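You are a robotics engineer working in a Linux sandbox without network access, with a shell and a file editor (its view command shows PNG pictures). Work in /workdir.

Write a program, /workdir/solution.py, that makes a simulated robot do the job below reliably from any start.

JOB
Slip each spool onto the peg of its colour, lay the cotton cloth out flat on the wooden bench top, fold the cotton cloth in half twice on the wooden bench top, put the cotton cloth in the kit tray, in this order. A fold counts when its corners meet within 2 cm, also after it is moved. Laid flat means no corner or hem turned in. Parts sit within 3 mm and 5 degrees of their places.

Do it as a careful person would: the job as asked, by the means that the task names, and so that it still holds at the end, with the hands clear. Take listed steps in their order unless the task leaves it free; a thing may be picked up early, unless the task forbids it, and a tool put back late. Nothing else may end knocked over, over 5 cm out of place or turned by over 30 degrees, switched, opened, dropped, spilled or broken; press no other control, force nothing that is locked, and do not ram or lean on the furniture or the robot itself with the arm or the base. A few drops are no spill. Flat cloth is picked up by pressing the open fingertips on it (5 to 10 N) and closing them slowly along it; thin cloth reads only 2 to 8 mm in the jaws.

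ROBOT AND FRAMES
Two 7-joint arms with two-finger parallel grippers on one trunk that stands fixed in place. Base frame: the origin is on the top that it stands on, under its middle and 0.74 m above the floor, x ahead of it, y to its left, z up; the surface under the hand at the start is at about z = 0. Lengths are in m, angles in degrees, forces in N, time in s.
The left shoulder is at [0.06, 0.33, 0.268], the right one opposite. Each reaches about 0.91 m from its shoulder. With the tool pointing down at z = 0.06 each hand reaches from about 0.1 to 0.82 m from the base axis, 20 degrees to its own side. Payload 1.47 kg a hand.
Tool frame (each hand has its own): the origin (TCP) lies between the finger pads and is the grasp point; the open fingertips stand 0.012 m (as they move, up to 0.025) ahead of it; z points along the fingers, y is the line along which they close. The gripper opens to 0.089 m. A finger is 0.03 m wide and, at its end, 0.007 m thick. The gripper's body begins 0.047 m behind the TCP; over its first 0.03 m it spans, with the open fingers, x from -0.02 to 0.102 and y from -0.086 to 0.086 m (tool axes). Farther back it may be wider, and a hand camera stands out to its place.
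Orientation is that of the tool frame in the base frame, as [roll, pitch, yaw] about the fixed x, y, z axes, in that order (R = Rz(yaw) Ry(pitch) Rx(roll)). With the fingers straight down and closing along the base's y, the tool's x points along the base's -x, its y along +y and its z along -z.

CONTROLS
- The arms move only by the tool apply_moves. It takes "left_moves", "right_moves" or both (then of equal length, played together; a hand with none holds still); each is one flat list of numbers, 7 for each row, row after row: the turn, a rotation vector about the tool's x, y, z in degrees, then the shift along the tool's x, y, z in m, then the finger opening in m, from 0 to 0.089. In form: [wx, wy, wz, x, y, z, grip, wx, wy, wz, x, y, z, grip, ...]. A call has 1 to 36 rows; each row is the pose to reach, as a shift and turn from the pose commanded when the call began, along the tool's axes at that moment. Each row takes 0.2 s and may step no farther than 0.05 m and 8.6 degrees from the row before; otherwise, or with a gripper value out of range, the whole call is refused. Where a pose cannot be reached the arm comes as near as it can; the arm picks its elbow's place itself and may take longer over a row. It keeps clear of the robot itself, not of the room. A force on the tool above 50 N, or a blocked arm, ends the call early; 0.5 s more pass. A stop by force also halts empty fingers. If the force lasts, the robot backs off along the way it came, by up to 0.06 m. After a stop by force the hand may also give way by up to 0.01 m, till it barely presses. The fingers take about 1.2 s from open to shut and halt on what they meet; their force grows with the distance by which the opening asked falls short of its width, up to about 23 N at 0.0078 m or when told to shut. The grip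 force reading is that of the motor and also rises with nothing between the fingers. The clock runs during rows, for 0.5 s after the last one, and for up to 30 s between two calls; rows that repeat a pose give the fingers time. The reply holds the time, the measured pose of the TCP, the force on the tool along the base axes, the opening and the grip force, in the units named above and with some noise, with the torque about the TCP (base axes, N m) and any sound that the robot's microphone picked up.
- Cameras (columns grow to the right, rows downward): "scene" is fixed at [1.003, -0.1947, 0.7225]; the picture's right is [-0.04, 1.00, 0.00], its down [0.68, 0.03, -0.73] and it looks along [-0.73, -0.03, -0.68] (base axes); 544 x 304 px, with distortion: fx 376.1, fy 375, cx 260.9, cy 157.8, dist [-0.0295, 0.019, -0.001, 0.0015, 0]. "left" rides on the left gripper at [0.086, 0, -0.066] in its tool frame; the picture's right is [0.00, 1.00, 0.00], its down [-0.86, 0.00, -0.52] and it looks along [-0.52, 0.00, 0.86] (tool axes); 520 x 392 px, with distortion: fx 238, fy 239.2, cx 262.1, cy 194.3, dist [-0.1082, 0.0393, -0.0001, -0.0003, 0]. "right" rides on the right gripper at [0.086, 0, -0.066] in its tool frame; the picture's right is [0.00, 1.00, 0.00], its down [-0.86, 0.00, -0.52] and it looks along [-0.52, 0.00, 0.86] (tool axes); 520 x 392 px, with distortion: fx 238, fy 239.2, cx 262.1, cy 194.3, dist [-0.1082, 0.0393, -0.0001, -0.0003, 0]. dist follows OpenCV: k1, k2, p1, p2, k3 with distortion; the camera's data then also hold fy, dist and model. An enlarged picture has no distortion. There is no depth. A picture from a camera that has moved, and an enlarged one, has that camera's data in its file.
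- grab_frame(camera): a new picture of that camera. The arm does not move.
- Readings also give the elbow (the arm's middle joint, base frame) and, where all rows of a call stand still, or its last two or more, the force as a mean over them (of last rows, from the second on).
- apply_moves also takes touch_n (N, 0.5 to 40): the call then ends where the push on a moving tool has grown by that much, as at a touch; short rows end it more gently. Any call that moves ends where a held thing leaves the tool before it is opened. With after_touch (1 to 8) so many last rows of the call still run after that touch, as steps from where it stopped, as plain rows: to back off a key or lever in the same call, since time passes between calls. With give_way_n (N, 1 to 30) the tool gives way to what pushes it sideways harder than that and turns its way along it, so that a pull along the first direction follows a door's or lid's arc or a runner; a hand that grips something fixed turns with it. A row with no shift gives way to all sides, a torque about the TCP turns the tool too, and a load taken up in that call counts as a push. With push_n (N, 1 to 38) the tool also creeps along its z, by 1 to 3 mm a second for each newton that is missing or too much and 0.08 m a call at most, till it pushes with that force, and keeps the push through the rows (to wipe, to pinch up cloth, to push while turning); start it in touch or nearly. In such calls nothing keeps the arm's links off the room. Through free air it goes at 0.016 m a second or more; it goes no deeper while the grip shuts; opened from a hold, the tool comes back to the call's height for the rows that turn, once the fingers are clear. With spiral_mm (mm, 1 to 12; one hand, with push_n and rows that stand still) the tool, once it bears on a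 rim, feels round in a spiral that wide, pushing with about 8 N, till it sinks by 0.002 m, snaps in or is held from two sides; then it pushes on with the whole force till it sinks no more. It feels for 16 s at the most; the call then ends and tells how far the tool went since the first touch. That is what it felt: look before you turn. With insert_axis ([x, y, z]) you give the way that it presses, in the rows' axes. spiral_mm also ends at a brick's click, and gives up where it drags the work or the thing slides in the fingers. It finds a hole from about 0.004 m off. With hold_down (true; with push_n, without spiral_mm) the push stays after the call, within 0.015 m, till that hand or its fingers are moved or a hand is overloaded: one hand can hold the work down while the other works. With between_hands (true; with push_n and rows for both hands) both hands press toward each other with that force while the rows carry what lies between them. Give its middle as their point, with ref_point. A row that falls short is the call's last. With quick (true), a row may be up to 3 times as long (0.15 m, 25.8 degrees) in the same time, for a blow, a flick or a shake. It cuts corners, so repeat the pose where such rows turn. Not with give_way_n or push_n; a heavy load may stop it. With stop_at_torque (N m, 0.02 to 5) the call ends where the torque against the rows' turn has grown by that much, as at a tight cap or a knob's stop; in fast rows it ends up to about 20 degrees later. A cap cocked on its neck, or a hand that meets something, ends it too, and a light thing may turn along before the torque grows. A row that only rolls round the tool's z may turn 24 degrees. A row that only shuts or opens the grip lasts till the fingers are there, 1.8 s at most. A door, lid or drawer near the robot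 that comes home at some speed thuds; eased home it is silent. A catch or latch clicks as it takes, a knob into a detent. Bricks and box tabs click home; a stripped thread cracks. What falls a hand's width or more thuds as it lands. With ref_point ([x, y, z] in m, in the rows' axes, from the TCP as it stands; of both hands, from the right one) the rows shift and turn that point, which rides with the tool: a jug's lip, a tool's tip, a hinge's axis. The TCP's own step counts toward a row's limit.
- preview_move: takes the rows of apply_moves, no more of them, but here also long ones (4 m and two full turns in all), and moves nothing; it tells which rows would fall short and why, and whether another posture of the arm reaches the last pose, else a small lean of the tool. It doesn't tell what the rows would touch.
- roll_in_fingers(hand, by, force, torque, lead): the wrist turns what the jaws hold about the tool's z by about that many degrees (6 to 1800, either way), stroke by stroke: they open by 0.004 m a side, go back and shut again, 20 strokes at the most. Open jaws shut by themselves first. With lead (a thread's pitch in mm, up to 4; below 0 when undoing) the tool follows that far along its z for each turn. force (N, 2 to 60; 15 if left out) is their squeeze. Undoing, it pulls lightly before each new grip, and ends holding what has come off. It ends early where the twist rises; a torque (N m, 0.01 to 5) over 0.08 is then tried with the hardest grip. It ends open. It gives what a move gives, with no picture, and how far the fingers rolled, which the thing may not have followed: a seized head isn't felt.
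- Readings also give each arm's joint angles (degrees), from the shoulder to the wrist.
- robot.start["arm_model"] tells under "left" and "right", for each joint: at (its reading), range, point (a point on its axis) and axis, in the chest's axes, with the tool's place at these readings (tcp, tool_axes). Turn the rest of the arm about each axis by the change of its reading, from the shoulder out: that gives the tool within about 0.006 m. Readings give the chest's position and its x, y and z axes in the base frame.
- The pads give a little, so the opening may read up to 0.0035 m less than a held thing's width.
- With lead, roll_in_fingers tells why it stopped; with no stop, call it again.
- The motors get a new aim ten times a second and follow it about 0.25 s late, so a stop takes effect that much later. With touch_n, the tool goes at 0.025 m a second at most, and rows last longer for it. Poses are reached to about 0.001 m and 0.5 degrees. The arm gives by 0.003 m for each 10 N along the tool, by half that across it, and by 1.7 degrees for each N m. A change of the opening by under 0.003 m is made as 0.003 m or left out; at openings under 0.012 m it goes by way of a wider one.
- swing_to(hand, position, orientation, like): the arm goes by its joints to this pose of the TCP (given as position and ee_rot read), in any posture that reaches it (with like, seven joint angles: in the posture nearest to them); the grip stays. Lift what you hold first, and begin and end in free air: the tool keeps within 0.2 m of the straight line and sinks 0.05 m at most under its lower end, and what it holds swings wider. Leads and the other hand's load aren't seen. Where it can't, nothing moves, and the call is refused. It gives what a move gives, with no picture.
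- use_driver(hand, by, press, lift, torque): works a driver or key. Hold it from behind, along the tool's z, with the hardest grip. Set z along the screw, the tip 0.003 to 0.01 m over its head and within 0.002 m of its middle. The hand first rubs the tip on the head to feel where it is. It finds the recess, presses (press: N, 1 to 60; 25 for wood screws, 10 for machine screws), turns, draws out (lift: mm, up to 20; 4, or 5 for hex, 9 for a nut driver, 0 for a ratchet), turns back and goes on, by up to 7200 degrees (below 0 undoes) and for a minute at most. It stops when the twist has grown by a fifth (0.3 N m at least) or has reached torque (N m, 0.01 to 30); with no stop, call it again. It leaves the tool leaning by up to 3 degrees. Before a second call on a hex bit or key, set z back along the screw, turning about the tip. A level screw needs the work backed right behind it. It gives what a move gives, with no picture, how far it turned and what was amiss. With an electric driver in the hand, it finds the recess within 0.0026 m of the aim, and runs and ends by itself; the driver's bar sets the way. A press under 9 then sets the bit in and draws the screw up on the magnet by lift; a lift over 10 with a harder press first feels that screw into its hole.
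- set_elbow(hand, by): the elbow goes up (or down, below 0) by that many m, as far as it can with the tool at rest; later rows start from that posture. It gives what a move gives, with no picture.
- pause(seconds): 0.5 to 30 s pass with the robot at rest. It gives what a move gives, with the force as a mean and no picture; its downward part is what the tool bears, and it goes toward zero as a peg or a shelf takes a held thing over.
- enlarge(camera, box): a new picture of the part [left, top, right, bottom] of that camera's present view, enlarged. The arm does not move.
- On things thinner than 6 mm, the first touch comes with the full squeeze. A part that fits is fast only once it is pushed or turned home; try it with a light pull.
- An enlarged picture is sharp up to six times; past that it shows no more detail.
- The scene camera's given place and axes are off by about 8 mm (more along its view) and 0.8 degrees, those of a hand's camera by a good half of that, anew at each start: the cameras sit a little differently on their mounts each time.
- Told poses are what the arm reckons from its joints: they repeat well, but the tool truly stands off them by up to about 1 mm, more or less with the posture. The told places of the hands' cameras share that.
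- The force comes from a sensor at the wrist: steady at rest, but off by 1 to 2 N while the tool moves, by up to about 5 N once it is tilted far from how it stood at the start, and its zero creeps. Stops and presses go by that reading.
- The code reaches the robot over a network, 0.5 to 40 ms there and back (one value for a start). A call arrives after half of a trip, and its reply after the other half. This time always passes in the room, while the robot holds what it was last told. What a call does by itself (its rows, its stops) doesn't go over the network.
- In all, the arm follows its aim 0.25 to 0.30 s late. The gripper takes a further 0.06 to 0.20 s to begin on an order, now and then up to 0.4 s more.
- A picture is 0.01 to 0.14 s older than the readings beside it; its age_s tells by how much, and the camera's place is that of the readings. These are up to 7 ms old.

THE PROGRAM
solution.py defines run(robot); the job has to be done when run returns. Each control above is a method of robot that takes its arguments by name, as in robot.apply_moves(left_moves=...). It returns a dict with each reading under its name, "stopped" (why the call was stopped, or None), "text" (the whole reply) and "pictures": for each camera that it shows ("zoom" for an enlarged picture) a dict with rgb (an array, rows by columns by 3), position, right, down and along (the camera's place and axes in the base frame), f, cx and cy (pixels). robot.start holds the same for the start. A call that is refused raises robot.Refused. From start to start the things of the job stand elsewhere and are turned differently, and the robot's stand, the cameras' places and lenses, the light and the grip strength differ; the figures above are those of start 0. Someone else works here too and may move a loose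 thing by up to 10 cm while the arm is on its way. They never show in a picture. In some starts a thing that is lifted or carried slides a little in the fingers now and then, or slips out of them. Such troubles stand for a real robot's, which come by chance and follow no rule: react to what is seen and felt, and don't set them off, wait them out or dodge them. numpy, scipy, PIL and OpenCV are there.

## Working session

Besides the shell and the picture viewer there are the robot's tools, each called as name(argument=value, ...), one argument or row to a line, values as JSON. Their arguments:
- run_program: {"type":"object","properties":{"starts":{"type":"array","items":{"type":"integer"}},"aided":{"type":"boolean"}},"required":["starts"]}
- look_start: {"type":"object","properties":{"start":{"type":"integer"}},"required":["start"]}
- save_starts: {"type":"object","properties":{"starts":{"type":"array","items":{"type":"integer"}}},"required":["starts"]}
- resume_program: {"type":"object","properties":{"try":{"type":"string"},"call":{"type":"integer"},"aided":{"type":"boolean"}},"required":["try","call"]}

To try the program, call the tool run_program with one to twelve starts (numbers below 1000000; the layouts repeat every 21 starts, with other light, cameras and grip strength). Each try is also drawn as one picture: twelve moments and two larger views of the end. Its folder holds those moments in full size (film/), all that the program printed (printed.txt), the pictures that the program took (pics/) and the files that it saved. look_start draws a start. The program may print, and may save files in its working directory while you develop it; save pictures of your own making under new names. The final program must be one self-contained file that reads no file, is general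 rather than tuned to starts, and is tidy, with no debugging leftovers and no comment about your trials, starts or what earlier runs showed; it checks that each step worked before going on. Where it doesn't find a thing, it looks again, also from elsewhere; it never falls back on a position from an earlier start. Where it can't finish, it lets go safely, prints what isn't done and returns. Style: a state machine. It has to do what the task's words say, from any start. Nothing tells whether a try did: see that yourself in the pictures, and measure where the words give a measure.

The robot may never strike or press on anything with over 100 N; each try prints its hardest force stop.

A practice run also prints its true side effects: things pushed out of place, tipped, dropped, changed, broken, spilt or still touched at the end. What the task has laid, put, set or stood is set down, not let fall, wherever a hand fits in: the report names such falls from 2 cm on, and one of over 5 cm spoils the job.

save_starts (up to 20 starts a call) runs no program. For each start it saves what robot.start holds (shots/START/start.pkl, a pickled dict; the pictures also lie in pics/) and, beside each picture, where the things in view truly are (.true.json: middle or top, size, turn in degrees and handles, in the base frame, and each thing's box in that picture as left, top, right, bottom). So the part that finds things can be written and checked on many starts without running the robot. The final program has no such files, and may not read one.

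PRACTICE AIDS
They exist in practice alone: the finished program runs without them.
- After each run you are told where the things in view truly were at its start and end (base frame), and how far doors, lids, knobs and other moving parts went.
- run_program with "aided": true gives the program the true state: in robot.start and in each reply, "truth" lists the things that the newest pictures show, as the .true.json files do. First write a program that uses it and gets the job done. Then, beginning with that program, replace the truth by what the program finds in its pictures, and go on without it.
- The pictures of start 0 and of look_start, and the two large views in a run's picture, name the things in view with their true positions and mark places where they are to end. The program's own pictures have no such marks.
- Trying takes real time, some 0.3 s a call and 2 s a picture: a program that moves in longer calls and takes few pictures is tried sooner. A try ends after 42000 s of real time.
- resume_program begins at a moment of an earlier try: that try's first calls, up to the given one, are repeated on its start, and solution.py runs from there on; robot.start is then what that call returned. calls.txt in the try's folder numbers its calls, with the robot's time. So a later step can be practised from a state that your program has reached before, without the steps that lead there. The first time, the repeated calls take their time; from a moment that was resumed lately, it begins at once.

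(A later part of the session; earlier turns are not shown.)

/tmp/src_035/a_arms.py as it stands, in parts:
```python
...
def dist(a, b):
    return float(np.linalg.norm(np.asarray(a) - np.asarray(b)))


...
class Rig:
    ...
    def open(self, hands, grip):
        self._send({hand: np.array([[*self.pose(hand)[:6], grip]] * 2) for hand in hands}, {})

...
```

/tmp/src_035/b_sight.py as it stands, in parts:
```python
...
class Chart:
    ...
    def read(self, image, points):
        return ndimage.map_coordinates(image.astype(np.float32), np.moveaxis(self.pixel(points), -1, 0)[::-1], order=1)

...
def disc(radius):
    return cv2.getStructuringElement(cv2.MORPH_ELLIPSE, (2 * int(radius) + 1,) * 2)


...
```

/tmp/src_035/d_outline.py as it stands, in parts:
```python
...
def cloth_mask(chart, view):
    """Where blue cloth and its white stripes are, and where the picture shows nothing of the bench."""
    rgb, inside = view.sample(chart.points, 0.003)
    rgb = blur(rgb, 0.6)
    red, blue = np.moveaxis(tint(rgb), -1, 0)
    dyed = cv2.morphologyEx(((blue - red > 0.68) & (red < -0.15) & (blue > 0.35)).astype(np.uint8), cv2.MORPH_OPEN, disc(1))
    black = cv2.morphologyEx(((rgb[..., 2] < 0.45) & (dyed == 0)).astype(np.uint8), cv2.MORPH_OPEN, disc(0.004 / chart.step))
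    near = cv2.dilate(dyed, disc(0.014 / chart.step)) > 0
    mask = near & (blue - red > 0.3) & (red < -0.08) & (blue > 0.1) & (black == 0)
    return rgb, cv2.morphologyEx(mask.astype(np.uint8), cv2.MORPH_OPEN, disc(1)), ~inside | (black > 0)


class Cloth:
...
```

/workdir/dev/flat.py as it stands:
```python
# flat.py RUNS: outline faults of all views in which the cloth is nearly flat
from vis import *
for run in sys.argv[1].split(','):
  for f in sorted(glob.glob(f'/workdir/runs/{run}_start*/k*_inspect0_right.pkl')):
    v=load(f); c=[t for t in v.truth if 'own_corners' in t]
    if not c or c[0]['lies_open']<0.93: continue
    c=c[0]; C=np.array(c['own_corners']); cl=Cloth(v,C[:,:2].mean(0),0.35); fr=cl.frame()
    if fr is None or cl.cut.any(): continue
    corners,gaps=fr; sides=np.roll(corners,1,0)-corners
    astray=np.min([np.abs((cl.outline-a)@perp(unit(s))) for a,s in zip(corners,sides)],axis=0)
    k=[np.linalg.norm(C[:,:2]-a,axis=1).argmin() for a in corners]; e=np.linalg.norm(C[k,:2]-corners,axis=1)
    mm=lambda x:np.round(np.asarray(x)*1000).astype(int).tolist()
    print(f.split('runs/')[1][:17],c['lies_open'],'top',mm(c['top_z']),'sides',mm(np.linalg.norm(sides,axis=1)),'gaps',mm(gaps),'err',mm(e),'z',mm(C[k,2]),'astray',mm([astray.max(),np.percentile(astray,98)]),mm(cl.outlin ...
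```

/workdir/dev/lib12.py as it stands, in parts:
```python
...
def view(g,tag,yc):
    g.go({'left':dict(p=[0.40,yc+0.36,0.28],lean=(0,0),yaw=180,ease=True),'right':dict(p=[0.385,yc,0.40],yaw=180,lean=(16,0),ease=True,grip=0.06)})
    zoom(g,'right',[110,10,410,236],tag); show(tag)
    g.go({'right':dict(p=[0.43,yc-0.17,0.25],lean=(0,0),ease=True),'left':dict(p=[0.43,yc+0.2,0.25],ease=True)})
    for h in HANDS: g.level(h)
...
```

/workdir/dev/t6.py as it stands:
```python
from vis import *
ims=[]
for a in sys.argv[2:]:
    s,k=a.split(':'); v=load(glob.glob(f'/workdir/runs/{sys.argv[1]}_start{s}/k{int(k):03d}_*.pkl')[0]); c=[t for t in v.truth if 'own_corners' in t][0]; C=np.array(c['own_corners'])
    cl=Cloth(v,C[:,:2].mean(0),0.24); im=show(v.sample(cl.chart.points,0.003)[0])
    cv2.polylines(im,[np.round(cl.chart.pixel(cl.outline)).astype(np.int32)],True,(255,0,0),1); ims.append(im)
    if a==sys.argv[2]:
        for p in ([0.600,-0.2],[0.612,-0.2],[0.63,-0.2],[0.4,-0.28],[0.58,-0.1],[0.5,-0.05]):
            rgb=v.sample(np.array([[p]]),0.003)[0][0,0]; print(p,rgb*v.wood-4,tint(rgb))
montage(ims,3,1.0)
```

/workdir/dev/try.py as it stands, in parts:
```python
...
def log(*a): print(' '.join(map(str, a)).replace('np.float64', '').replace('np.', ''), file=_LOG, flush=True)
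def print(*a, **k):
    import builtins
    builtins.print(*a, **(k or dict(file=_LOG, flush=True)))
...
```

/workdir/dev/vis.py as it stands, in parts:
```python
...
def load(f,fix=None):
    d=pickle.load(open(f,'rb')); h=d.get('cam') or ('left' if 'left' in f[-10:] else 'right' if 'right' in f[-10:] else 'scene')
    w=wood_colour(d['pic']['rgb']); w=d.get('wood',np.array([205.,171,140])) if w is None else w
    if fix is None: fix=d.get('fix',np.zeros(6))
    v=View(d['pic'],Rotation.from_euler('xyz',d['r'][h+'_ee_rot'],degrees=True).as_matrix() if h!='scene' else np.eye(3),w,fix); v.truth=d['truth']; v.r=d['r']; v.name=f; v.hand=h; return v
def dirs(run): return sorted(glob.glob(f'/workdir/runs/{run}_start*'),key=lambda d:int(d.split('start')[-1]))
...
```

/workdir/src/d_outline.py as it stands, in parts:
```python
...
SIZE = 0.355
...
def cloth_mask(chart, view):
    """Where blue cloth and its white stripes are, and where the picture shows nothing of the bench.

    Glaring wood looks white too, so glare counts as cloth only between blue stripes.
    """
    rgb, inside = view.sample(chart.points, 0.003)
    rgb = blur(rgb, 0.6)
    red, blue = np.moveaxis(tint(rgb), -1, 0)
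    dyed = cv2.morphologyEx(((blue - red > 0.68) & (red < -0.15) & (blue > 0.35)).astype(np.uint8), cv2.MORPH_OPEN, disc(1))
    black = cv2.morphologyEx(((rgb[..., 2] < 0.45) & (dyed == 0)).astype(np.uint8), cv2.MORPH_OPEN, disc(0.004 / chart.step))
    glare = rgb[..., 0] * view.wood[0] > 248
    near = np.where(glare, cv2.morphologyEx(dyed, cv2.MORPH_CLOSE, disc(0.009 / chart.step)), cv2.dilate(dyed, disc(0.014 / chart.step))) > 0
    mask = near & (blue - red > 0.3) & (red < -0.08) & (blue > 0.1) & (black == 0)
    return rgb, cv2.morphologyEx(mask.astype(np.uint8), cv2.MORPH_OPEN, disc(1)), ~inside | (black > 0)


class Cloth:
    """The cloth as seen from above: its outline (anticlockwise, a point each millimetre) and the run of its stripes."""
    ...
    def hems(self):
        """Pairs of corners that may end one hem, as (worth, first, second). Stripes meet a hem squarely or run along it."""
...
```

View /workdir/dev/v.png

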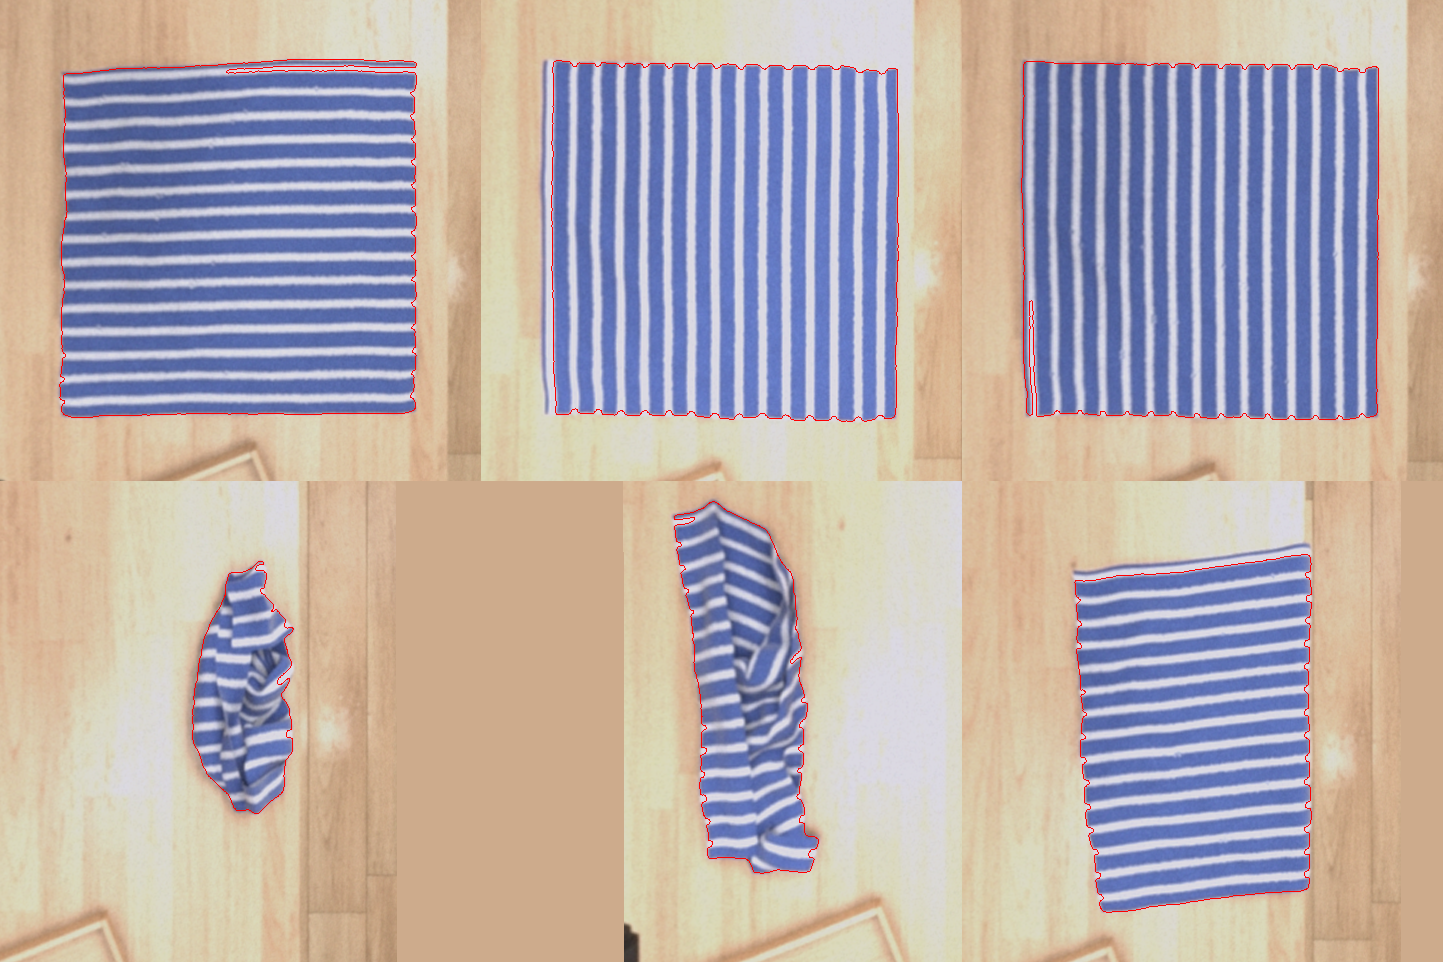

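```bash
cd /workdir; python3 - <<'E'
p='src/d_outline.py'; s=open(p).read()
a=s.index('    glare = rgb'); b=s.index('    return rgb, cv2.morph')
s=s[:a]+'''    near = cv2.dilate(dyed, disc(0.014 / chart.step)) > 0
    mask = near & (blue - red > 0.3) & (red < -0.08) & (blue > 0.1) & (black == 0)
    sure = cv2.morphologyEx((mask & (rgb[..., 0] * view.wood[0] < 246)).astype(np.uint8), cv2.MORPH_OPEN, disc(1))
    mask &= cv2.morphologyEx(sure, cv2.MORPH_CLOSE, disc(0.018 / chart.step)) > 0
'''+s[b:]
s=s.replace("so glare counts as cloth only between blue stripes","so glare counts as cloth only where other cloth lies around it")
open(p,'w').write(s)
E
cd dev; python3 flat.py 035 | cut -c1-150; python3 t6.py 035 29:212 29:243 29:256 29:136 29:168 29:186 >/dev/null
```

```text
035_start24/k134_ 0.98 top 11 sides [351, 354, 349, 346] gaps [11, 2, 1, 16] err [10, 2, 4, 31] z [1, 1, 3, 1] astray [12, 6] [239, -235]
035_start24/k165_ 1.0 top 10 sides [354, 353, 355, 350] gaps [1, 4, 19, 6] err [1, 2, 37, 2] z [1, 3, 1, 1] astray [14, 6] [259, 82]
035_start24/k196_ 1.0 top 11 sides [356, 354, 355, 351] gaps [3, 4, 19, 6] err [3, 1, 38, 2] z [1, 2, 1, 1] astray [14, 6] [257, 86]
035_start24/k227_ 1.0 top 15 sides [358, 355, 346, 352] gaps [4, 7, 10, 2] err [3, 5, 11, 2] z [1, 1, 1, 1] astray [8, 3] [266, 133]
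035_start24/k258_ 0.95 top 24 sides [335, 365, 361, 329] gaps [12, 3, 4, 27] err [11, 3, 3, 41] z [1, 1, 7, 21] astray [22, 18] [246, -244]
035_start24/k289_ 1.0 top 22 sides [355, 354, 353, 354] gaps [1, 4, 6, 3] err [1, 3, 12, 2] z [2, 4, 22, 1] astray [4, 2] [250, 96]
035_start27/k104_ 0.98 top 14 sides [354, 354, 353, 345] gaps [2, 3, 1, 2] err [3, 2, 7, 5] z [4, 1, 1, 14] astray [4, 2] [206, 146]
035_start27/k258_ 0.99 top 7 sides [353, 350, 351, 347] gaps [6, 5, 1, 3] err [3, 1, 5, 2] z [1, 1, 6, 1] astray [6, 3] [561, -269]
035_start29/k199_ 0.98 top 10 sides [349, 356, 357, 344] gaps [6, 4, 3, 3] err [6, 2, 5, 3] z [1, 1, 1, 1] astray [5, 4] [598, -236]
035_start29/k212_ 0.99 top 10 sides [350, 357, 355, 344] gaps [6, 3, 3, 2] err [6, 3, 3, 3] z [1, 1, 1, 1] astray [5, 4] [583, -237]
035_start29/k243_ 0.99 top 8 sides [356, 354, 355, 350] gaps [3, 5, 3, 2] err [0, 3, 5, 3] z [3, 3, 1, 1] astray [4, 3] [587, -248]
035_start29/k256_ 0.99 top 8 sides [356, 354, 353, 350] gaps [2, 5, 3, 2] err [1, 4, 6, 3] z [3, 3, 1, 1] astray [4, 3] [586, 97]
035_start31/k105_ 0.98 top 10 sides [351, 353, 352, 348] gaps [3, 6, 1, 4] err [2, 7, 3, 3] z [1, 10, 1, 1] astray [4, 2] [597, 42]
035_start34/k135_ 1.0 top 11 sides [354, 356, 355, 347] gaps [8, 3, 0, 1] err [7, 2, 2, 1] z [4, 1, 1, 11] astray [5, 4] [600, -307]
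035_start35/k103_ 1.0 top 5 sides [351, 354, 352, 349] gaps [1, 3, 1, 2] err [1, 2, 4, 5] z [1, 1, 1, 1] astray [3, 2] [592, 117]
035_start37/k101_ 0.98 top 8 sides [356, 349, 353, 354] gaps [5, 6, 1, 3] err [5, 5, 3, 3] z [1, 1, 1, 1] astray [5, 3] [603, -229]
035_start39/k150_ 1.0 top 7 sides [354, 354, 358, 354] gaps [1, 4, 3, 3] err [1, 4, 1, 3] z [4, 1, 1, 1] astray [4, 2] [579, -243]
035_start40/k103_ 0.99 top 7 sides [352, 353, 353, 351] gaps [2, 5, 0, 4] err [4, 5, 2, 1] z [1, 1, 1, 4] astray [4, 3] [599, 114]
035_start62/k114_ 1.0 top 10 sides [355, 354, 352, 348] gaps [4, 3, 0, 0] err [4, 0, 6, 4] z [1, 1, 1, 10] astray [4, 2] [250, -219]
```

View /workdir/dev/v.png

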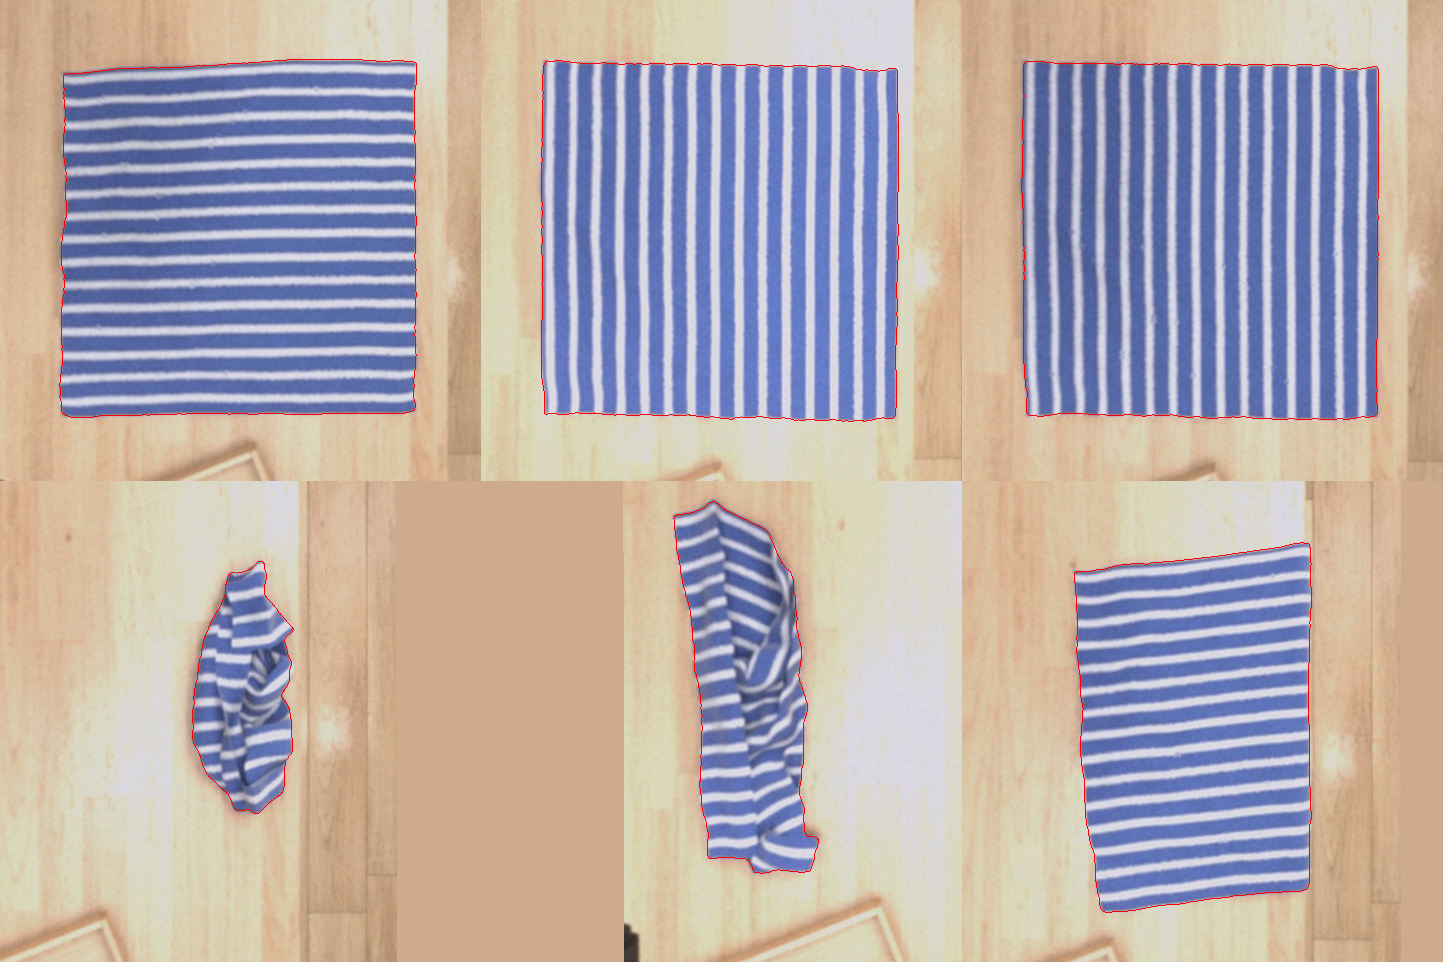

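```bash
cd /workdir; cat dev/fake.py | head -120; cat dev/kinV.py | head -40; cat dev/world.py | head -30; cat dev/build.sh dev/dryall.sh
```

```text
# kinematic stand-in for the robot with a crude renderer and a scripted cloth, to catch errors offline
import pickle,numpy as np,json,glob,os,sys,cv2
from scipy.spatial.transform import Rotation
from world import world
WOOD=np.array([205.,171,140]); HANDS=('left','right')
def tinted(t,g): return WOOD*g*np.exp([t[0],0,t[1]])
def tw(a): return np.array([np.cos(np.radians(a)),np.sin(np.radians(a))])
def perp(v): return np.array([-v[1],v[0]])
def unit(v): return v/np.linalg.norm(v)
class Fake:
    class Refused(Exception): pass
    def __init__(s,n,ns):
        s.start=pickle.load(open(f'/workdir/shots/{n}/start.pkl','rb')); s.ns=ns; s.w=w=world(n); s.rng=np.random.default_rng(n)
        s.r=dict(s.start); s.r['pictures']={}
        s.arm={h:ns['Arm'](h,s.start['arm_model'][h],np.array(s.start['chest position'])) for h in HANDS}
        t=cv2.GaussianBlur(s.rng.normal(size=(1200,1200)).astype(np.float32),(0,0),2.0); s.tex=1+0.035*t/t.std()
        u=tw(w['yaw']); v=perp(u); s.cols=list(ns['COLOURS'].values())
        s.pegs=[w['tray']+0.1275*v+a*u for a in (.09,.03,-.03,-.09)]
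        sp=[]
        for p in w['spools']:
            if all(np.linalg.norm(np.subtract(p,q))>0.02 for q in sp): sp.append(np.array(p))
        s.spools=sp; s.held={h:None for h in HANDS}; s.lays=0; s.closed={}
        c=np.array(w['cloth']['own_corners'])[:,:2]; s.hem(c[2],c[3],0.13); s.log=[]
    def hem(s,a,b,depth):
        e=unit(b-a); n=perp(e); s.poly=np.array([a,b,b+n*0.06,(a+b)/2+n*depth*0.8,a+n*0.06]); s.origin=(a+b)/2; s.e=e
    def rect(s,c,t,L,W,e,origin):
        p=perp(t); s.poly=np.array([c+t*L/2*i+p*W/2*j for i,j in ((1,-1),(1,1),(-1,1),(-1,-1))]); s.e=e; s.origin=origin
    def R(s,h): return Rotation.from_euler('xyz',s.r[h+'_ee_rot'],degrees=True).as_matrix()
    def P(s,h): return np.array(s.r[h+'_position'])
    def _set(s,h,p,R,q):
        s.r[h+'_position']=list(p); s.r[h+'_ee_rot']=list(Rotation.from_matrix(R).as_euler('xyz',degrees=True)); s.r[h+'_joint angles']=list(q)
    def swing_to(s,hand,position,orientation,like):
        s._set(hand,position,Rotation.from_euler('xyz',orientation,degrees=True).as_matrix(),like); s.r['time_s']=round(s.r['time_s']+3.5,1); return dict(s.r)
    def apply_moves(s,left_moves=None,right_moves=None,**o):
        tag=s.ns['Dev'].tag; before={h:(s.P(h),s.R(h)) for h in HANDS}; released=[]
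        if left_moves and right_moves: assert len(left_moves)==len(right_moves)
        for h,m in (('left',left_moves),('right',right_moves)):
            if m is None: continue
            m=np.array(m).reshape(-1,7); p0=s.P(h); R0=s.R(h); q=np.array(s.r[h+'_joint angles']); pp,Rp=p0,R0; assert len(m)<=36
            if tag=='spread' and h=='left' and o.get('touch_n',9)<2: m=m.copy(); d=np.linalg.norm(p0-s.P('right')); m[:,3:6]*=(0.329-d)/(0.345-d)
            for row in m:
                p=p0+R0@row[3:6]; R=R0@Rotation.from_rotvec(row[:3],degrees=True).as_matrix()
                assert np.linalg.norm(p-pp)<=0.05 and s.ns['turn_between'](R,Rp)<=8.6,('row too long',np.linalg.norm(p-pp),s.ns['turn_between'](R,Rp))
                q2=s.arm[h].inverse(q,p,R,steps=30); q=q if q2 is None else q2; pp,Rp=p,R
            s._set(h,p,R,q); g=m[-1,6]; pad=(p+0.012*R[:,2])
            if g==0 and s.held[h] is None:
                k=[i for i,x in enumerate(s.spools) if np.linalg.norm(x-pad[:2])<0.01]
                s.held[h]=k[0] if k and tag=='mount_spools' else 'cloth'; s.closed[h]=pad[:2]
            elif g>0.01 and s.held[h] is not None:
                if s.held[h]=='cloth': released.append(h)
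                else: s.spools[s.held[h]]=(before[h][0]+0.012*before[h][1][:,2])[:2]
                s.held[h]=None
            s.r[h+'_width']=g if s.held[h] is None else 0.004 if s.held[h]=='cloth' else 0.033; s.r[h+'_gripper_force']=22 if g==0 else 0
            if 'push_n' in o and tag in ('haul','bring_out','turn_round') and (h=='right' or right_moves is None):
                D=R@R0.T; s.poly=(s.poly-p0[:2])@D[:2,:2].T+p[:2]; s.origin=s.poly.mean(0)
        if released:
            mid=np.mean([before[h][0][:2] for h in released],axis=0); X=np.array([1.,0])
            if tag=='spread' and len(released)==2:
                s.lays+=1; s.rect(mid+[0.009-0.325+0.1775,0],X,0.355,0.355,perp(X),mid)
                if s.lays<int(os.environ.get('LAYS',1)): p=s.poly; s.poly=np.array([p[0],p[1]-0.06*perp(X),p[1]-0.12*X,p[2],p[3]])
            elif tag=='spread':
                a,b=s.poly[:2].copy(); d=mid-s.closed[released[0]]; near=np.linalg.norm(a-s.closed[released[0]])<np.linalg.norm(b-s.closed[released[0]])
                if near: a=a+d; b=a+unit(b-a)*min(np.linalg.norm(b-a),0.28)
                else: b=b+d; a=b+unit(a-b)*min(np.linalg.norm(b-a),0.28)
                s.hem(a,b,0.16)
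            elif tag=='fold_once': s.rect(mid+[0,0.01-0.0885],X,0.355,0.177,X,mid)
            elif tag=='fold_twice': c=np.array([s.poly[:,0].min()+0.089,s.poly[:,1].mean()]); s.rect(c,X,0.177,0.177,X,c)
            elif tag=='stow':
                d=s.ns['Dev'].job.place.tray.bay; t=tw(s.w['yaw']); s.rect(d,t,0.177,0.177,t,d)
        if tag=='feel_edge' and o.get('touch_n')==3:
            s.r['right_position'][0]=s.w['front']+0.0196; return dict(s.r,stopped='touch')
        s.r['time_s']=round(s.r['time_s']+0.5+0.2*(len(left_moves or right_moves)//7),1); return dict(s.r)
    def pause(s,seconds): return dict(s.r)
    def camera(s,h):
        R=s.R(h); return dict(position=s.P(h)+R@[0.086,0,-0.066],right=R@[0,1,0.],down=R@[-0.8562,0,-0.5167],along=R@[-0.5167,0,0.8562],f=238.,cx=262.1,cy=194.3)
    def render(s,c):
        X,Y=np.meshgrid((np.arange(520)-c['cx'])/c['f'],(np.arange(392)-c['cy'])/c['f']); ray=X[...,None]*c['right']+Y[...,None]*c['down']+c['along']
        k=-1/np.minimum(ray[...,2:],-1e-3); at=lambda z:c['position'][:2]+ray[...,:2]*k*(c['position'][2]-z)
        p=at(0); on=(p[...,0]<s.w['front']+0.011)&(p[...,1]>s.w['right']-0.015); q=np.where(on[...,None],p,at(-0.74)); q=((q+1.2)/0.002).astype(np.float32)
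        im=cv2.remap(s.tex,q[...,0],q[...,1],cv2.INTER_LINEAR,borderMode=cv2.BORDER_WRAP)[...,None]*WOOD
        def disc(x,r,z,col):
            d=at(z)-x; im[d[...,0]**2+d[...,1]**2<r*r]=col
        for x,col in zip(s.pegs,s.cols): disc(x,0.021,0.007,tinted(col,0.5))
        p=at(0.003); inside=np.zeros(p.shape[:2],bool)
        for a,b in zip(s.poly,np.roll(s.poly,-1,0)):
            inside^=((a[1]>p[...,1])!=(b[1]>p[...,1]))&(p[...,0]<(b[0]-a[0])*(p[...,1]-a[1])/(b[1]-a[1]+1e-12)+a[0])
        inside&=p[...,0]<s.w['front']+0.021
        white=np.cos(2*np.pi*((p-s.origin)@s.e-0.0045)/0.0236)>0.75
        im[inside]=tinted((-0.45,0.65),0.55); im[inside&white]=tinted((-0.2,0.25),1.1)
        for i,x in enumerate(s.spools):
            if i in s.held.values(): continue
            for z in (0.008,0.016,0.024,0.032,0.04): disc(x,0.015,z,tinted(s.cols[i],0.5))
            disc(x,0.017,0.048,tinted((-0.1,0.02),1.2)); disc(x,0.005,0.048,WOOD*0.3)
        return dict(c,rgb=np.clip(cv2.GaussianBlur(im,(0,0),0.6)-4,0,255).astype(np.uint8))
    def grab_frame(s,camera): return dict(stopped=None,pictures={camera:s.start['pictures']['scene'] if camera=='scene' else s.render(s.camera(camera))})
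    def enlarge(s,camera,box):
        c=s.camera(camera); k=520/(box[2]-box[0])/1.07; assert min(box)>=0 and box[2]<=520 and box[3]<=392
        c.update(f=238*k,cx=260+(c['cx']-(box[0]+box[2])/2)*k,cy=196+(c['cy']-(box[1]+box[3])/2)*k); return dict(stopped=None,pictures={'zoom':s.render(c)})
def load(n,path='/workdir/solution.py'):
    os.makedirs(f'/tmp/start{n}',exist_ok=True); os.chdir(f'/tmp/start{n}')
    ns={}; exec(compile(open(path).read(),path,'exec'),ns); ns["hanging_depth"]=lambda *a:0.3; return ns
import os; os.environ['OMP_NUM_THREADS']=os.environ['OPENBLAS_NUM_THREADS']='1'
import sys,time; sys.path.insert(0,'/workdir/dev')
from fake import *
ns=load(8,'/workdir/dev/try.py'); globals().update({k:v for k,v in ns.items() if k not in ("print","__name__")})
J6=[99]
_i=Arm.inverse
def inv(self,*a,**k):
    q=_i(self,*a,**k)
    if q is not None: J6[0]=min(J6[0],q[5])
    return q
Arm.inverse=inv
for n in map(int,sys.argv[1:]):
    f=Fake(n,ns); job=Job(f); rig=job.rig; w=f.w; rig.right_edge=w['right']; rig.front=w['front']; t=time.time()
    tray=job.place.tray=Tray(np.array(f.pegs),list(COLOURS),w['tray']-np.mean(f.pegs,0)); rig.things=np.vstack([Rig.POLE,tray.balls()])
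    lane=job.place.lanes(0.29,0.13)[0]; front=job.brink.ideal(lane,SIZE/2)[1]; hover,*more=job.brink.stages(front); st0=rig.stance(hover); st0=st0 and rig.can(*more,state=st0)
    if not st0: print(n,'no clamp'); continue
    out=[]; ok=0
    for (first,last),stages in zip(job.stowing.layings(0.1305),job.stowing.journeys(front)):
        st=st0;k=0;J6[0]=99
        for g in stages: st=st and rig.can(g,state=st); k+=bool(st)
        out.append(f'hd{first[3]:.0f} roll{last[4]:.0f} {first[5:].astype(int).tolist()} {last[5:7].astype(int).tolist()} '+(f'OK J6 {J6[0]:.0f} t={time.time()-t:.0f}' if st else f'{k} {str(Dev.why)[:60]}'))
        ok+=bool(st)
        if ok>=2 or len(out)>30: break
    print(n,round(lane,2),tray.bay.round(2),round(bearing(tray.along)%90),'\n    '+'\n    '.join(out),flush=True)
import json,numpy as np,glob
def world(s):
    s%=21; T=[]
    for f in glob.glob(f'/workdir/shots/{s}/pics/*.true.json')+glob.glob(f'/workdir/shots/{s+21}/pics/*.true.json'): T+=json.load(open(f))['things']
    t=[x for x in T if x['name']=='kit tray' and 'centre' in x][0]; b=([x for x in T if 'bench' in x['name']]+[dict(top=[.218,.2])])[0]; c=[x for x in T if 'cloth' in x['name']]
    sp=[]
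    for x in T:
        if 'spool' in x['name'] and x['centre'][:2] not in sp: sp.append(x['centre'][:2])
    return dict(tray=np.array(t['centre'][:2]),yaw=t['yaw'],front=b['top'][0]+.4025,right=b['top'][1]-.7,cloth=c[0] if c else None,spools=sp)
#!/bin/bash
# build.sh        -> dev/try.py (with hooks) ; build.sh dev -> solution.py with hooks ; build.sh final -> solution.py without
cd /workdir; cat src/*.py dev/hooks.py $2 > dev/try.py
[ "$1" = dev ] && cp dev/try.py solution.py
[ "$1" = final ] && cat src/*.py > solution.py
true
#!/bin/bash
cd /workdir; echo ${@:-$(seq 0 20)} | tr ' ' '\n' | xargs -P 2 -I{} sh -c 'python3 dev/dry.py {} 2>&1 | tail -3' | sort -n
```

```bash
cd /workdir/dev; cat > hem2.py <<'E'
# hem2.py RUNS : best hems of each view that was followed by a spread, against the truth
from vis import *
for run in sys.argv[1].split(','):
  for d in dirs(run):
    L=open(d+'/log.txt').read().split('\n'); H='-'
    for i,l in enumerate(L):
        if l.startswith('HANG'): H=l.split()[1]+'/'+l.split()[3]
        if l.startswith('DRAW (True'): H='draw'
        if l.startswith('TROUBLE'): H='trouble'
        if l.startswith('SEEN inspect0') and l.endswith('spread'):
            k=int(L[i+1].split()[3]); fs=[f for j in (1,2,0) for f in glob.glob(f'{d}/k{k-j:03d}_inspect*.pkl')]
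            if not fs: continue
            v=load(fs[0]); c=[t for t in v.truth if 'own_corners' in t]
            if not c or c[0]['top_z']<0 or c[0]['lies_open']>0.8: continue
            c=c[0]; C=np.array(c['own_corners']); cl=Cloth(v,np.array(c['centre'][:2]),0.35); out=[]
            for w,a,b in sorted(cl.hems(),key=lambda h:-h[0])[:3]:
                e=[np.linalg.norm(C[:,:2]-x.place,axis=1) for x in (a,b)]; kk=[x.argmin() for x in e]; ok=[x.min()<0.045 for x in e]
                out.append(f"{w:.1f}{'TT' if all(ok) and (kk[0]-kk[1])%2 else 'DD' if all(ok) else 'T-' if any(ok) else '--'}{dist(a.place,b.place)*100:.0f}")
            print(run,d.split('start')[-1],k-1,H,c['lies_open'],round(cl.area/SIZE**2,2),*out)
E
python3 hem2.py 035,034 | column -c 200
```

```text
bash: column: command not found
```

```bash
cd /workdir/dev; python3 hem2.py 035,034 > /tmp/h2.txt; grep -v "^035 32 [1-9][0-9][0-9]" /tmp/h2.txt | paste - - | cut -c1-170
```

```text
035 24 72 - 0.21 0.19 1.2TT18 0.9TT19 0.9TT17	035 24 103 0.134/304 0.45 0.44 2.7TT34 1.8DD17 1.7T-21
035 26 74 - 0.23 0.22 1.2TT16 1.1DD19 0.8TT20	035 26 98 trouble 0.29 0.28 1.6DD28 1.6T-27 1.4T-27
035 26 130 0.078/219 0.61 0.6 2.7TT34 2.1T-24 1.7T-28	035 26 148 0.153/325 0.36 0.35 1.3TT31 0.9T-24 0.8TT24
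035 26 180 0.064/297 0.33 0.3 1.5T-30 1.4T-31 0.8T-16	035 26 198 0.051/318 0.36 0.34 1.5T-35 0.5T-19 0.3DD46
035 26 216 0.033/313 0.3 0.28 1.2T-34 0.6T-17 0.4T-30	035 26 235 0.021/297 0.29 0.28 1.3T-33 0.9T-15 0.9T-31
035 27 72 - 0.24 0.23 1.5T-21 1.5--20 1.3T-23	035 27 193 0.159/185 0.2 0.19 1.8T-23 1.6--21 1.5T-21
035 27 226 0.068/234 0.28 0.26 2.3T-28 1.1T-28 1.0T-14	035 29 72 - 0.27 0.27 2.5TT25 1.8T-23 1.3DD20
035 29 113 trouble 0.21 0.19 1.4T-21 1.2T-21 1.2--22	035 29 136 0.12/219 0.15 0.14 1.2T-23 1.1T-19 0.9T-25
035 29 168 0.045/312 0.3 0.29 2.7TT34 1.9TT36 1.1T-37	035 31 73 - 0.24 0.24 2.2TT25 1.8T-22 1.2T-12
035 32 72 - 0.22 0.22 0.8TT19 0.8--24 0.7T-17	035 34 74 - 0.25 0.24 1.3TT21 0.6--25 0.6T-25
035 34 104 0.126/296 0.61 0.59 2.9TT35 2.5TT32 1.6TT30	035 35 72 - 0.28 0.26 2.0TT27 1.2T-22 0.9T-14
035 37 69 - 0.26 0.25 1.9TT22 1.2TT18 1.0T-17	035 37 207 trouble 0.14 0.14 1.2--16 0.9T-16 0.9--16
035 37 239 0.105/164 0.23 0.21 1.5T-23 1.5T-24 1.2T-22	035 39 87 trouble 0.3 0.3 2.5TT29 1.2T-22 1.2DD24
035 39 119 0.232/305 0.78 0.78 3.4TT35 3.0T-34 2.8TT28	035 40 72 - 0.29 0.28 2.6TT26 1.5T-22 1.2T-22
035 62 82 trouble 0.28 0.27 3.2TT26 1.7T-20 1.4T-20	034 22 24 - 0.26 0.26 2.2TT25 1.3T-20 1.3DD12
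034 22 116 0.854/327 0.52 0.49 3.5--36 3.4DD36 2.5T-18	034 22 125 draw 0.45 0.44 3.5DD35 2.5T-18 2.1--26
034 22 135 draw 0.41 0.39 3.5DD35 2.3T-17 2.1T-34	034 22 145 draw 0.37 0.35 3.5DD34 1.8DD34 1.5T-17
034 22 156 draw 0.32 0.3 3.5DD30 2.6DD30 1.5T-16	034 22 179 trouble 0.26 0.24 1.6T-21 1.1TT20 1.1DD19
034 22 193 draw 0.24 0.22 1.1T-24 0.8T-18 0.7TT12	034 22 207 draw 0.23 0.22 1.2T-25 1.0T-24 0.8--25
034 22 221 draw 0.28 0.26 1.9TT13 1.6T-20 1.5DD25	034 22 232 draw 0.25 0.24 1.0T-26 1.0T-26 1.0T-21
034 23 25 - 0.25 0.25 1.6TT24 0.9DD23 0.9T-23	034 23 57 0.435/263 0.64 0.63 2.1TT29 1.8T-25 1.7TT30
034 23 89 0.591/307 0.65 0.64 2.4T-28 2.1T-33 1.8T-27	034 23 121 0.541/266 0.71 0.69 2.8T-30 2.7TT32 1.9--30
034 23 153 0.573/280 0.61 0.59 2.5T-29 1.8TT23 1.6TT25	034 23 185 0.651/323 0.67 0.66 2.9--34 2.8TT35 2.6T-30
034 23 212 0.679/318 0.79 0.77 3.5TT34 2.6T-30 1.8T-24	034 24 22 - 0.21 0.19 1.2TT18 0.9TT19 0.9TT16
034 24 36 draw 0.31 0.3 1.8T-23 1.5T-21 1.4T-21	034 24 50 draw 0.21 0.2 1.5T-22 0.8T-22 0.8DD20
034 24 59 draw 0.21 0.19 1.2DD21 0.9T-17 0.7T-20	034 24 71 draw 0.25 0.23 2.1DD28 1.4T-16 1.4TT23
034 24 116 0.497/244 0.59 0.59 2.3TT33 1.5TT27 1.1T-18	034 24 148 0.591/252 0.66 0.65 2.2TT34 1.7TT27 1.4T-31
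034 24 180 0.549/192 0.55 0.55 2.4T-29 1.9--24 1.4TT23	034 24 212 0.683/276 0.53 0.53 2.3T-26 1.6T-30 1.6T-22
034 24 244 0.545/202 0.57 0.56 2.3T-28 2.2TT29 1.7TT25	034 24 272 0.715/255 0.64 0.62 2.2T-30 1.6--29 -0.3T-40
034 25 25 - 0.29 0.29 2.3TT24 1.6T-23 1.5T-22	034 26 27 - 0.23 0.21 1.2TT16 1.0DD19 0.8T-25
034 26 39 draw 0.45 0.43 1.6TT28 1.3DD30 1.1TT24	034 26 53 draw 0.51 0.51 1.8TT21 1.7TT27 1.6T-29
034 26 67 draw 0.46 0.45 1.9T-29 1.6TT27 1.1T-22	034 26 81 draw 0.41 0.4 1.3TT26 1.2TT23 1.2T-30
034 26 95 draw 0.41 0.4 1.0T-26 0.9T-18 0.8T-25	034 26 109 draw 0.48 0.46 2.2DD35 1.9T-31 1.5T-30
034 26 127 0.321/349 0.47 0.46 2.1TT34 2.1TT33 1.7T-30	034 26 138 draw 0.47 0.46 1.7T-30 1.5T-30 1.5T-28
034 26 149 draw 0.42 0.42 1.3T-29 1.1T-30 0.9--35	034 26 167 trouble 0.24 0.22 0.7T-34 0.2DD38 0.1T-32
034 26 177 draw 0.23 0.22 0.8T-36 0.6--29 0.5DD31	034 26 202 0.179/347 0.35 0.33 1.0T-17 0.9TT30 0.8TT22
034 26 231 0.362/240 0.49 0.48 1.4T-28 1.2TT27 1.0TT29	034 26 254 trouble 0.27 0.25 1.7--31 1.2TT32 1.2T-32
034 26 263 draw 0.29 0.28 2.5--32 1.5T-33 1.4--29	034 27 23 - 0.24 0.24 1.5T-21 1.5--20 1.3T-22
034 27 37 draw 0.38 0.35 1.6--27 1.5T-17 1.5T-22	034 27 200 trouble 0.31 0.27 1.6TT19 1.5DD22 1.4T-22
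034 27 343 trouble 0.35 0.34 3.8--36 2.7TT35 2.2T-12	034 27 358 draw 0.36 0.34 3.6--35 2.6TT34 2.2T-12
034 28 35 trouble 0.29 0.27 2.4TT26 1.1DD21 1.0TT26	034 30 23 - 0.28 0.28 1.0TT20 0.7T-22 0.7T-24
034 30 37 draw 0.61 0.59 3.2TT34 2.5TT33 1.8TT14	034 30 82 0.56/288 0.75 0.74 2.4TT32 2.4T-26 2.0TT32
034 30 114 0.715/245 0.72 0.71 3.3TT32 2.3TT28 0.5DD42	034 31 26 - 0.24 0.24 2.2TT25 1.8T-22 1.2T-12
034 31 31 trouble 0.24 0.24 2.2TT25 1.7T-22 1.2T-12	034 31 35 trouble 0.24 0.24 2.2TT25 1.7T-22 1.2DD19
034 31 40 trouble 0.24 0.24 2.2TT25 1.8T-22 1.3T-12	034 31 44 trouble 0.24 0.24 2.2TT25 1.8T-22 1.2T-12
034 31 49 trouble 0.24 0.24 2.2TT25 1.7T-22 1.2T-12	034 31 53 trouble 0.24 0.24 2.1TT25 1.7T-22 1.2T-12
034 31 58 trouble 0.24 0.24 2.2TT25 1.8T-22 1.3T-12	034 31 62 trouble 0.24 0.24 2.2TT25 1.8T-22 1.2T-12
034 31 67 trouble 0.24 0.24 2.2TT25 1.7T-22 1.2T-12	034 31 71 trouble 0.24 0.24 2.2TT25 1.8T-22 1.2T-12
034 31 76 trouble 0.24 0.24 2.1TT25 1.7T-22 1.2T-12	034 31 80 trouble 0.24 0.24 2.2TT25 1.8T-22 1.2T-12
034 31 85 trouble 0.24 0.24 2.2TT25 1.8T-22 1.2DD19	034 31 89 trouble 0.24 0.24 2.2TT25 1.8T-22 1.2T-12
034 31 94 trouble 0.24 0.24 2.2TT25 1.8T-22 1.2T-12	034 31 98 trouble 0.24 0.24 2.1TT25 1.7T-22 1.2T-12
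034 31 103 trouble 0.24 0.24 2.1TT25 1.7T-22 1.2T-12	034 31 107 trouble 0.24 0.24 2.2TT25 1.8T-22 1.3T-12
034 31 112 trouble 0.24 0.24 2.1TT25 1.7T-22 1.2T-12	034 31 116 trouble 0.24 0.24 2.2TT25 1.8T-22 1.2T-12
034 33 25 - 0.24 0.24 1.9TT25 1.5T-21 1.4T-21	034 36 26 - 0.23 0.22 1.0TT25 0.7T-19 0.7T-18
034 36 106 trouble 0.32 0.31 2.2TT35 2.1T-34 1.5TT36	034 36 120 draw 0.25 0.23 1.7T-26 1.6TT33 1.2T-27
034 36 142 trouble 0.31 0.3 2.1TT35 1.2DD38 1.1T-35	034 36 153 draw 0.33 0.32 3.1TT36 1.7T-16 1.7T-31
034 36 179 trouble 0.25 0.23 1.5TT30 1.5TT29 1.3DD34	034 36 190 draw 0.25 0.23 1.1DD33 0.9TT33 0.9TT30
034 36 213 trouble 0.28 0.27 1.9DD35 1.4--31 1.3T-33	034 36 227 draw 0.26 0.24 1.6TT33 1.5T-32 1.3T-29
034 36 249 trouble 0.32 0.31 2.3TT35 1.6DD36 1.3DD37	034 36 260 draw 0.33 0.32 2.3TT35 1.7TT34 1.1T-32
034 36 282 trouble 0.3 0.28 2.4--33 2.4TT35 1.5T-37	034 36 296 draw 0.28 0.26 1.9TT35 1.4DD35 0.3DD35
034 38 26 - 0.23 0.22 1.0TT20 1.0TT18 0.4TT18	034 38 40 draw 0.45 0.44 2.5TT29 2.0T-31 1.8T-29
034 38 71 0.506/308 0.49 0.47 2.3TT24 2.0T-26 1.9TT31	034 38 103 0.56/233 0.65 0.65 2.6TT33 2.2T-29 2.0--27
034 38 122 0.623/260 0.63 0.63 2.5TT30 2.1TT32 1.9TT29	034 38 141 0.568/257 0.65 0.65 2.7TT33 2.4TT30 1.6TT26
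034 38 331 0.899/330 0.52 0.5 3.4--36 3.3TT36 2.4T-18	034 38 345 draw 0.42 0.4 3.4DD35 2.4T-18 2.0T-35
```

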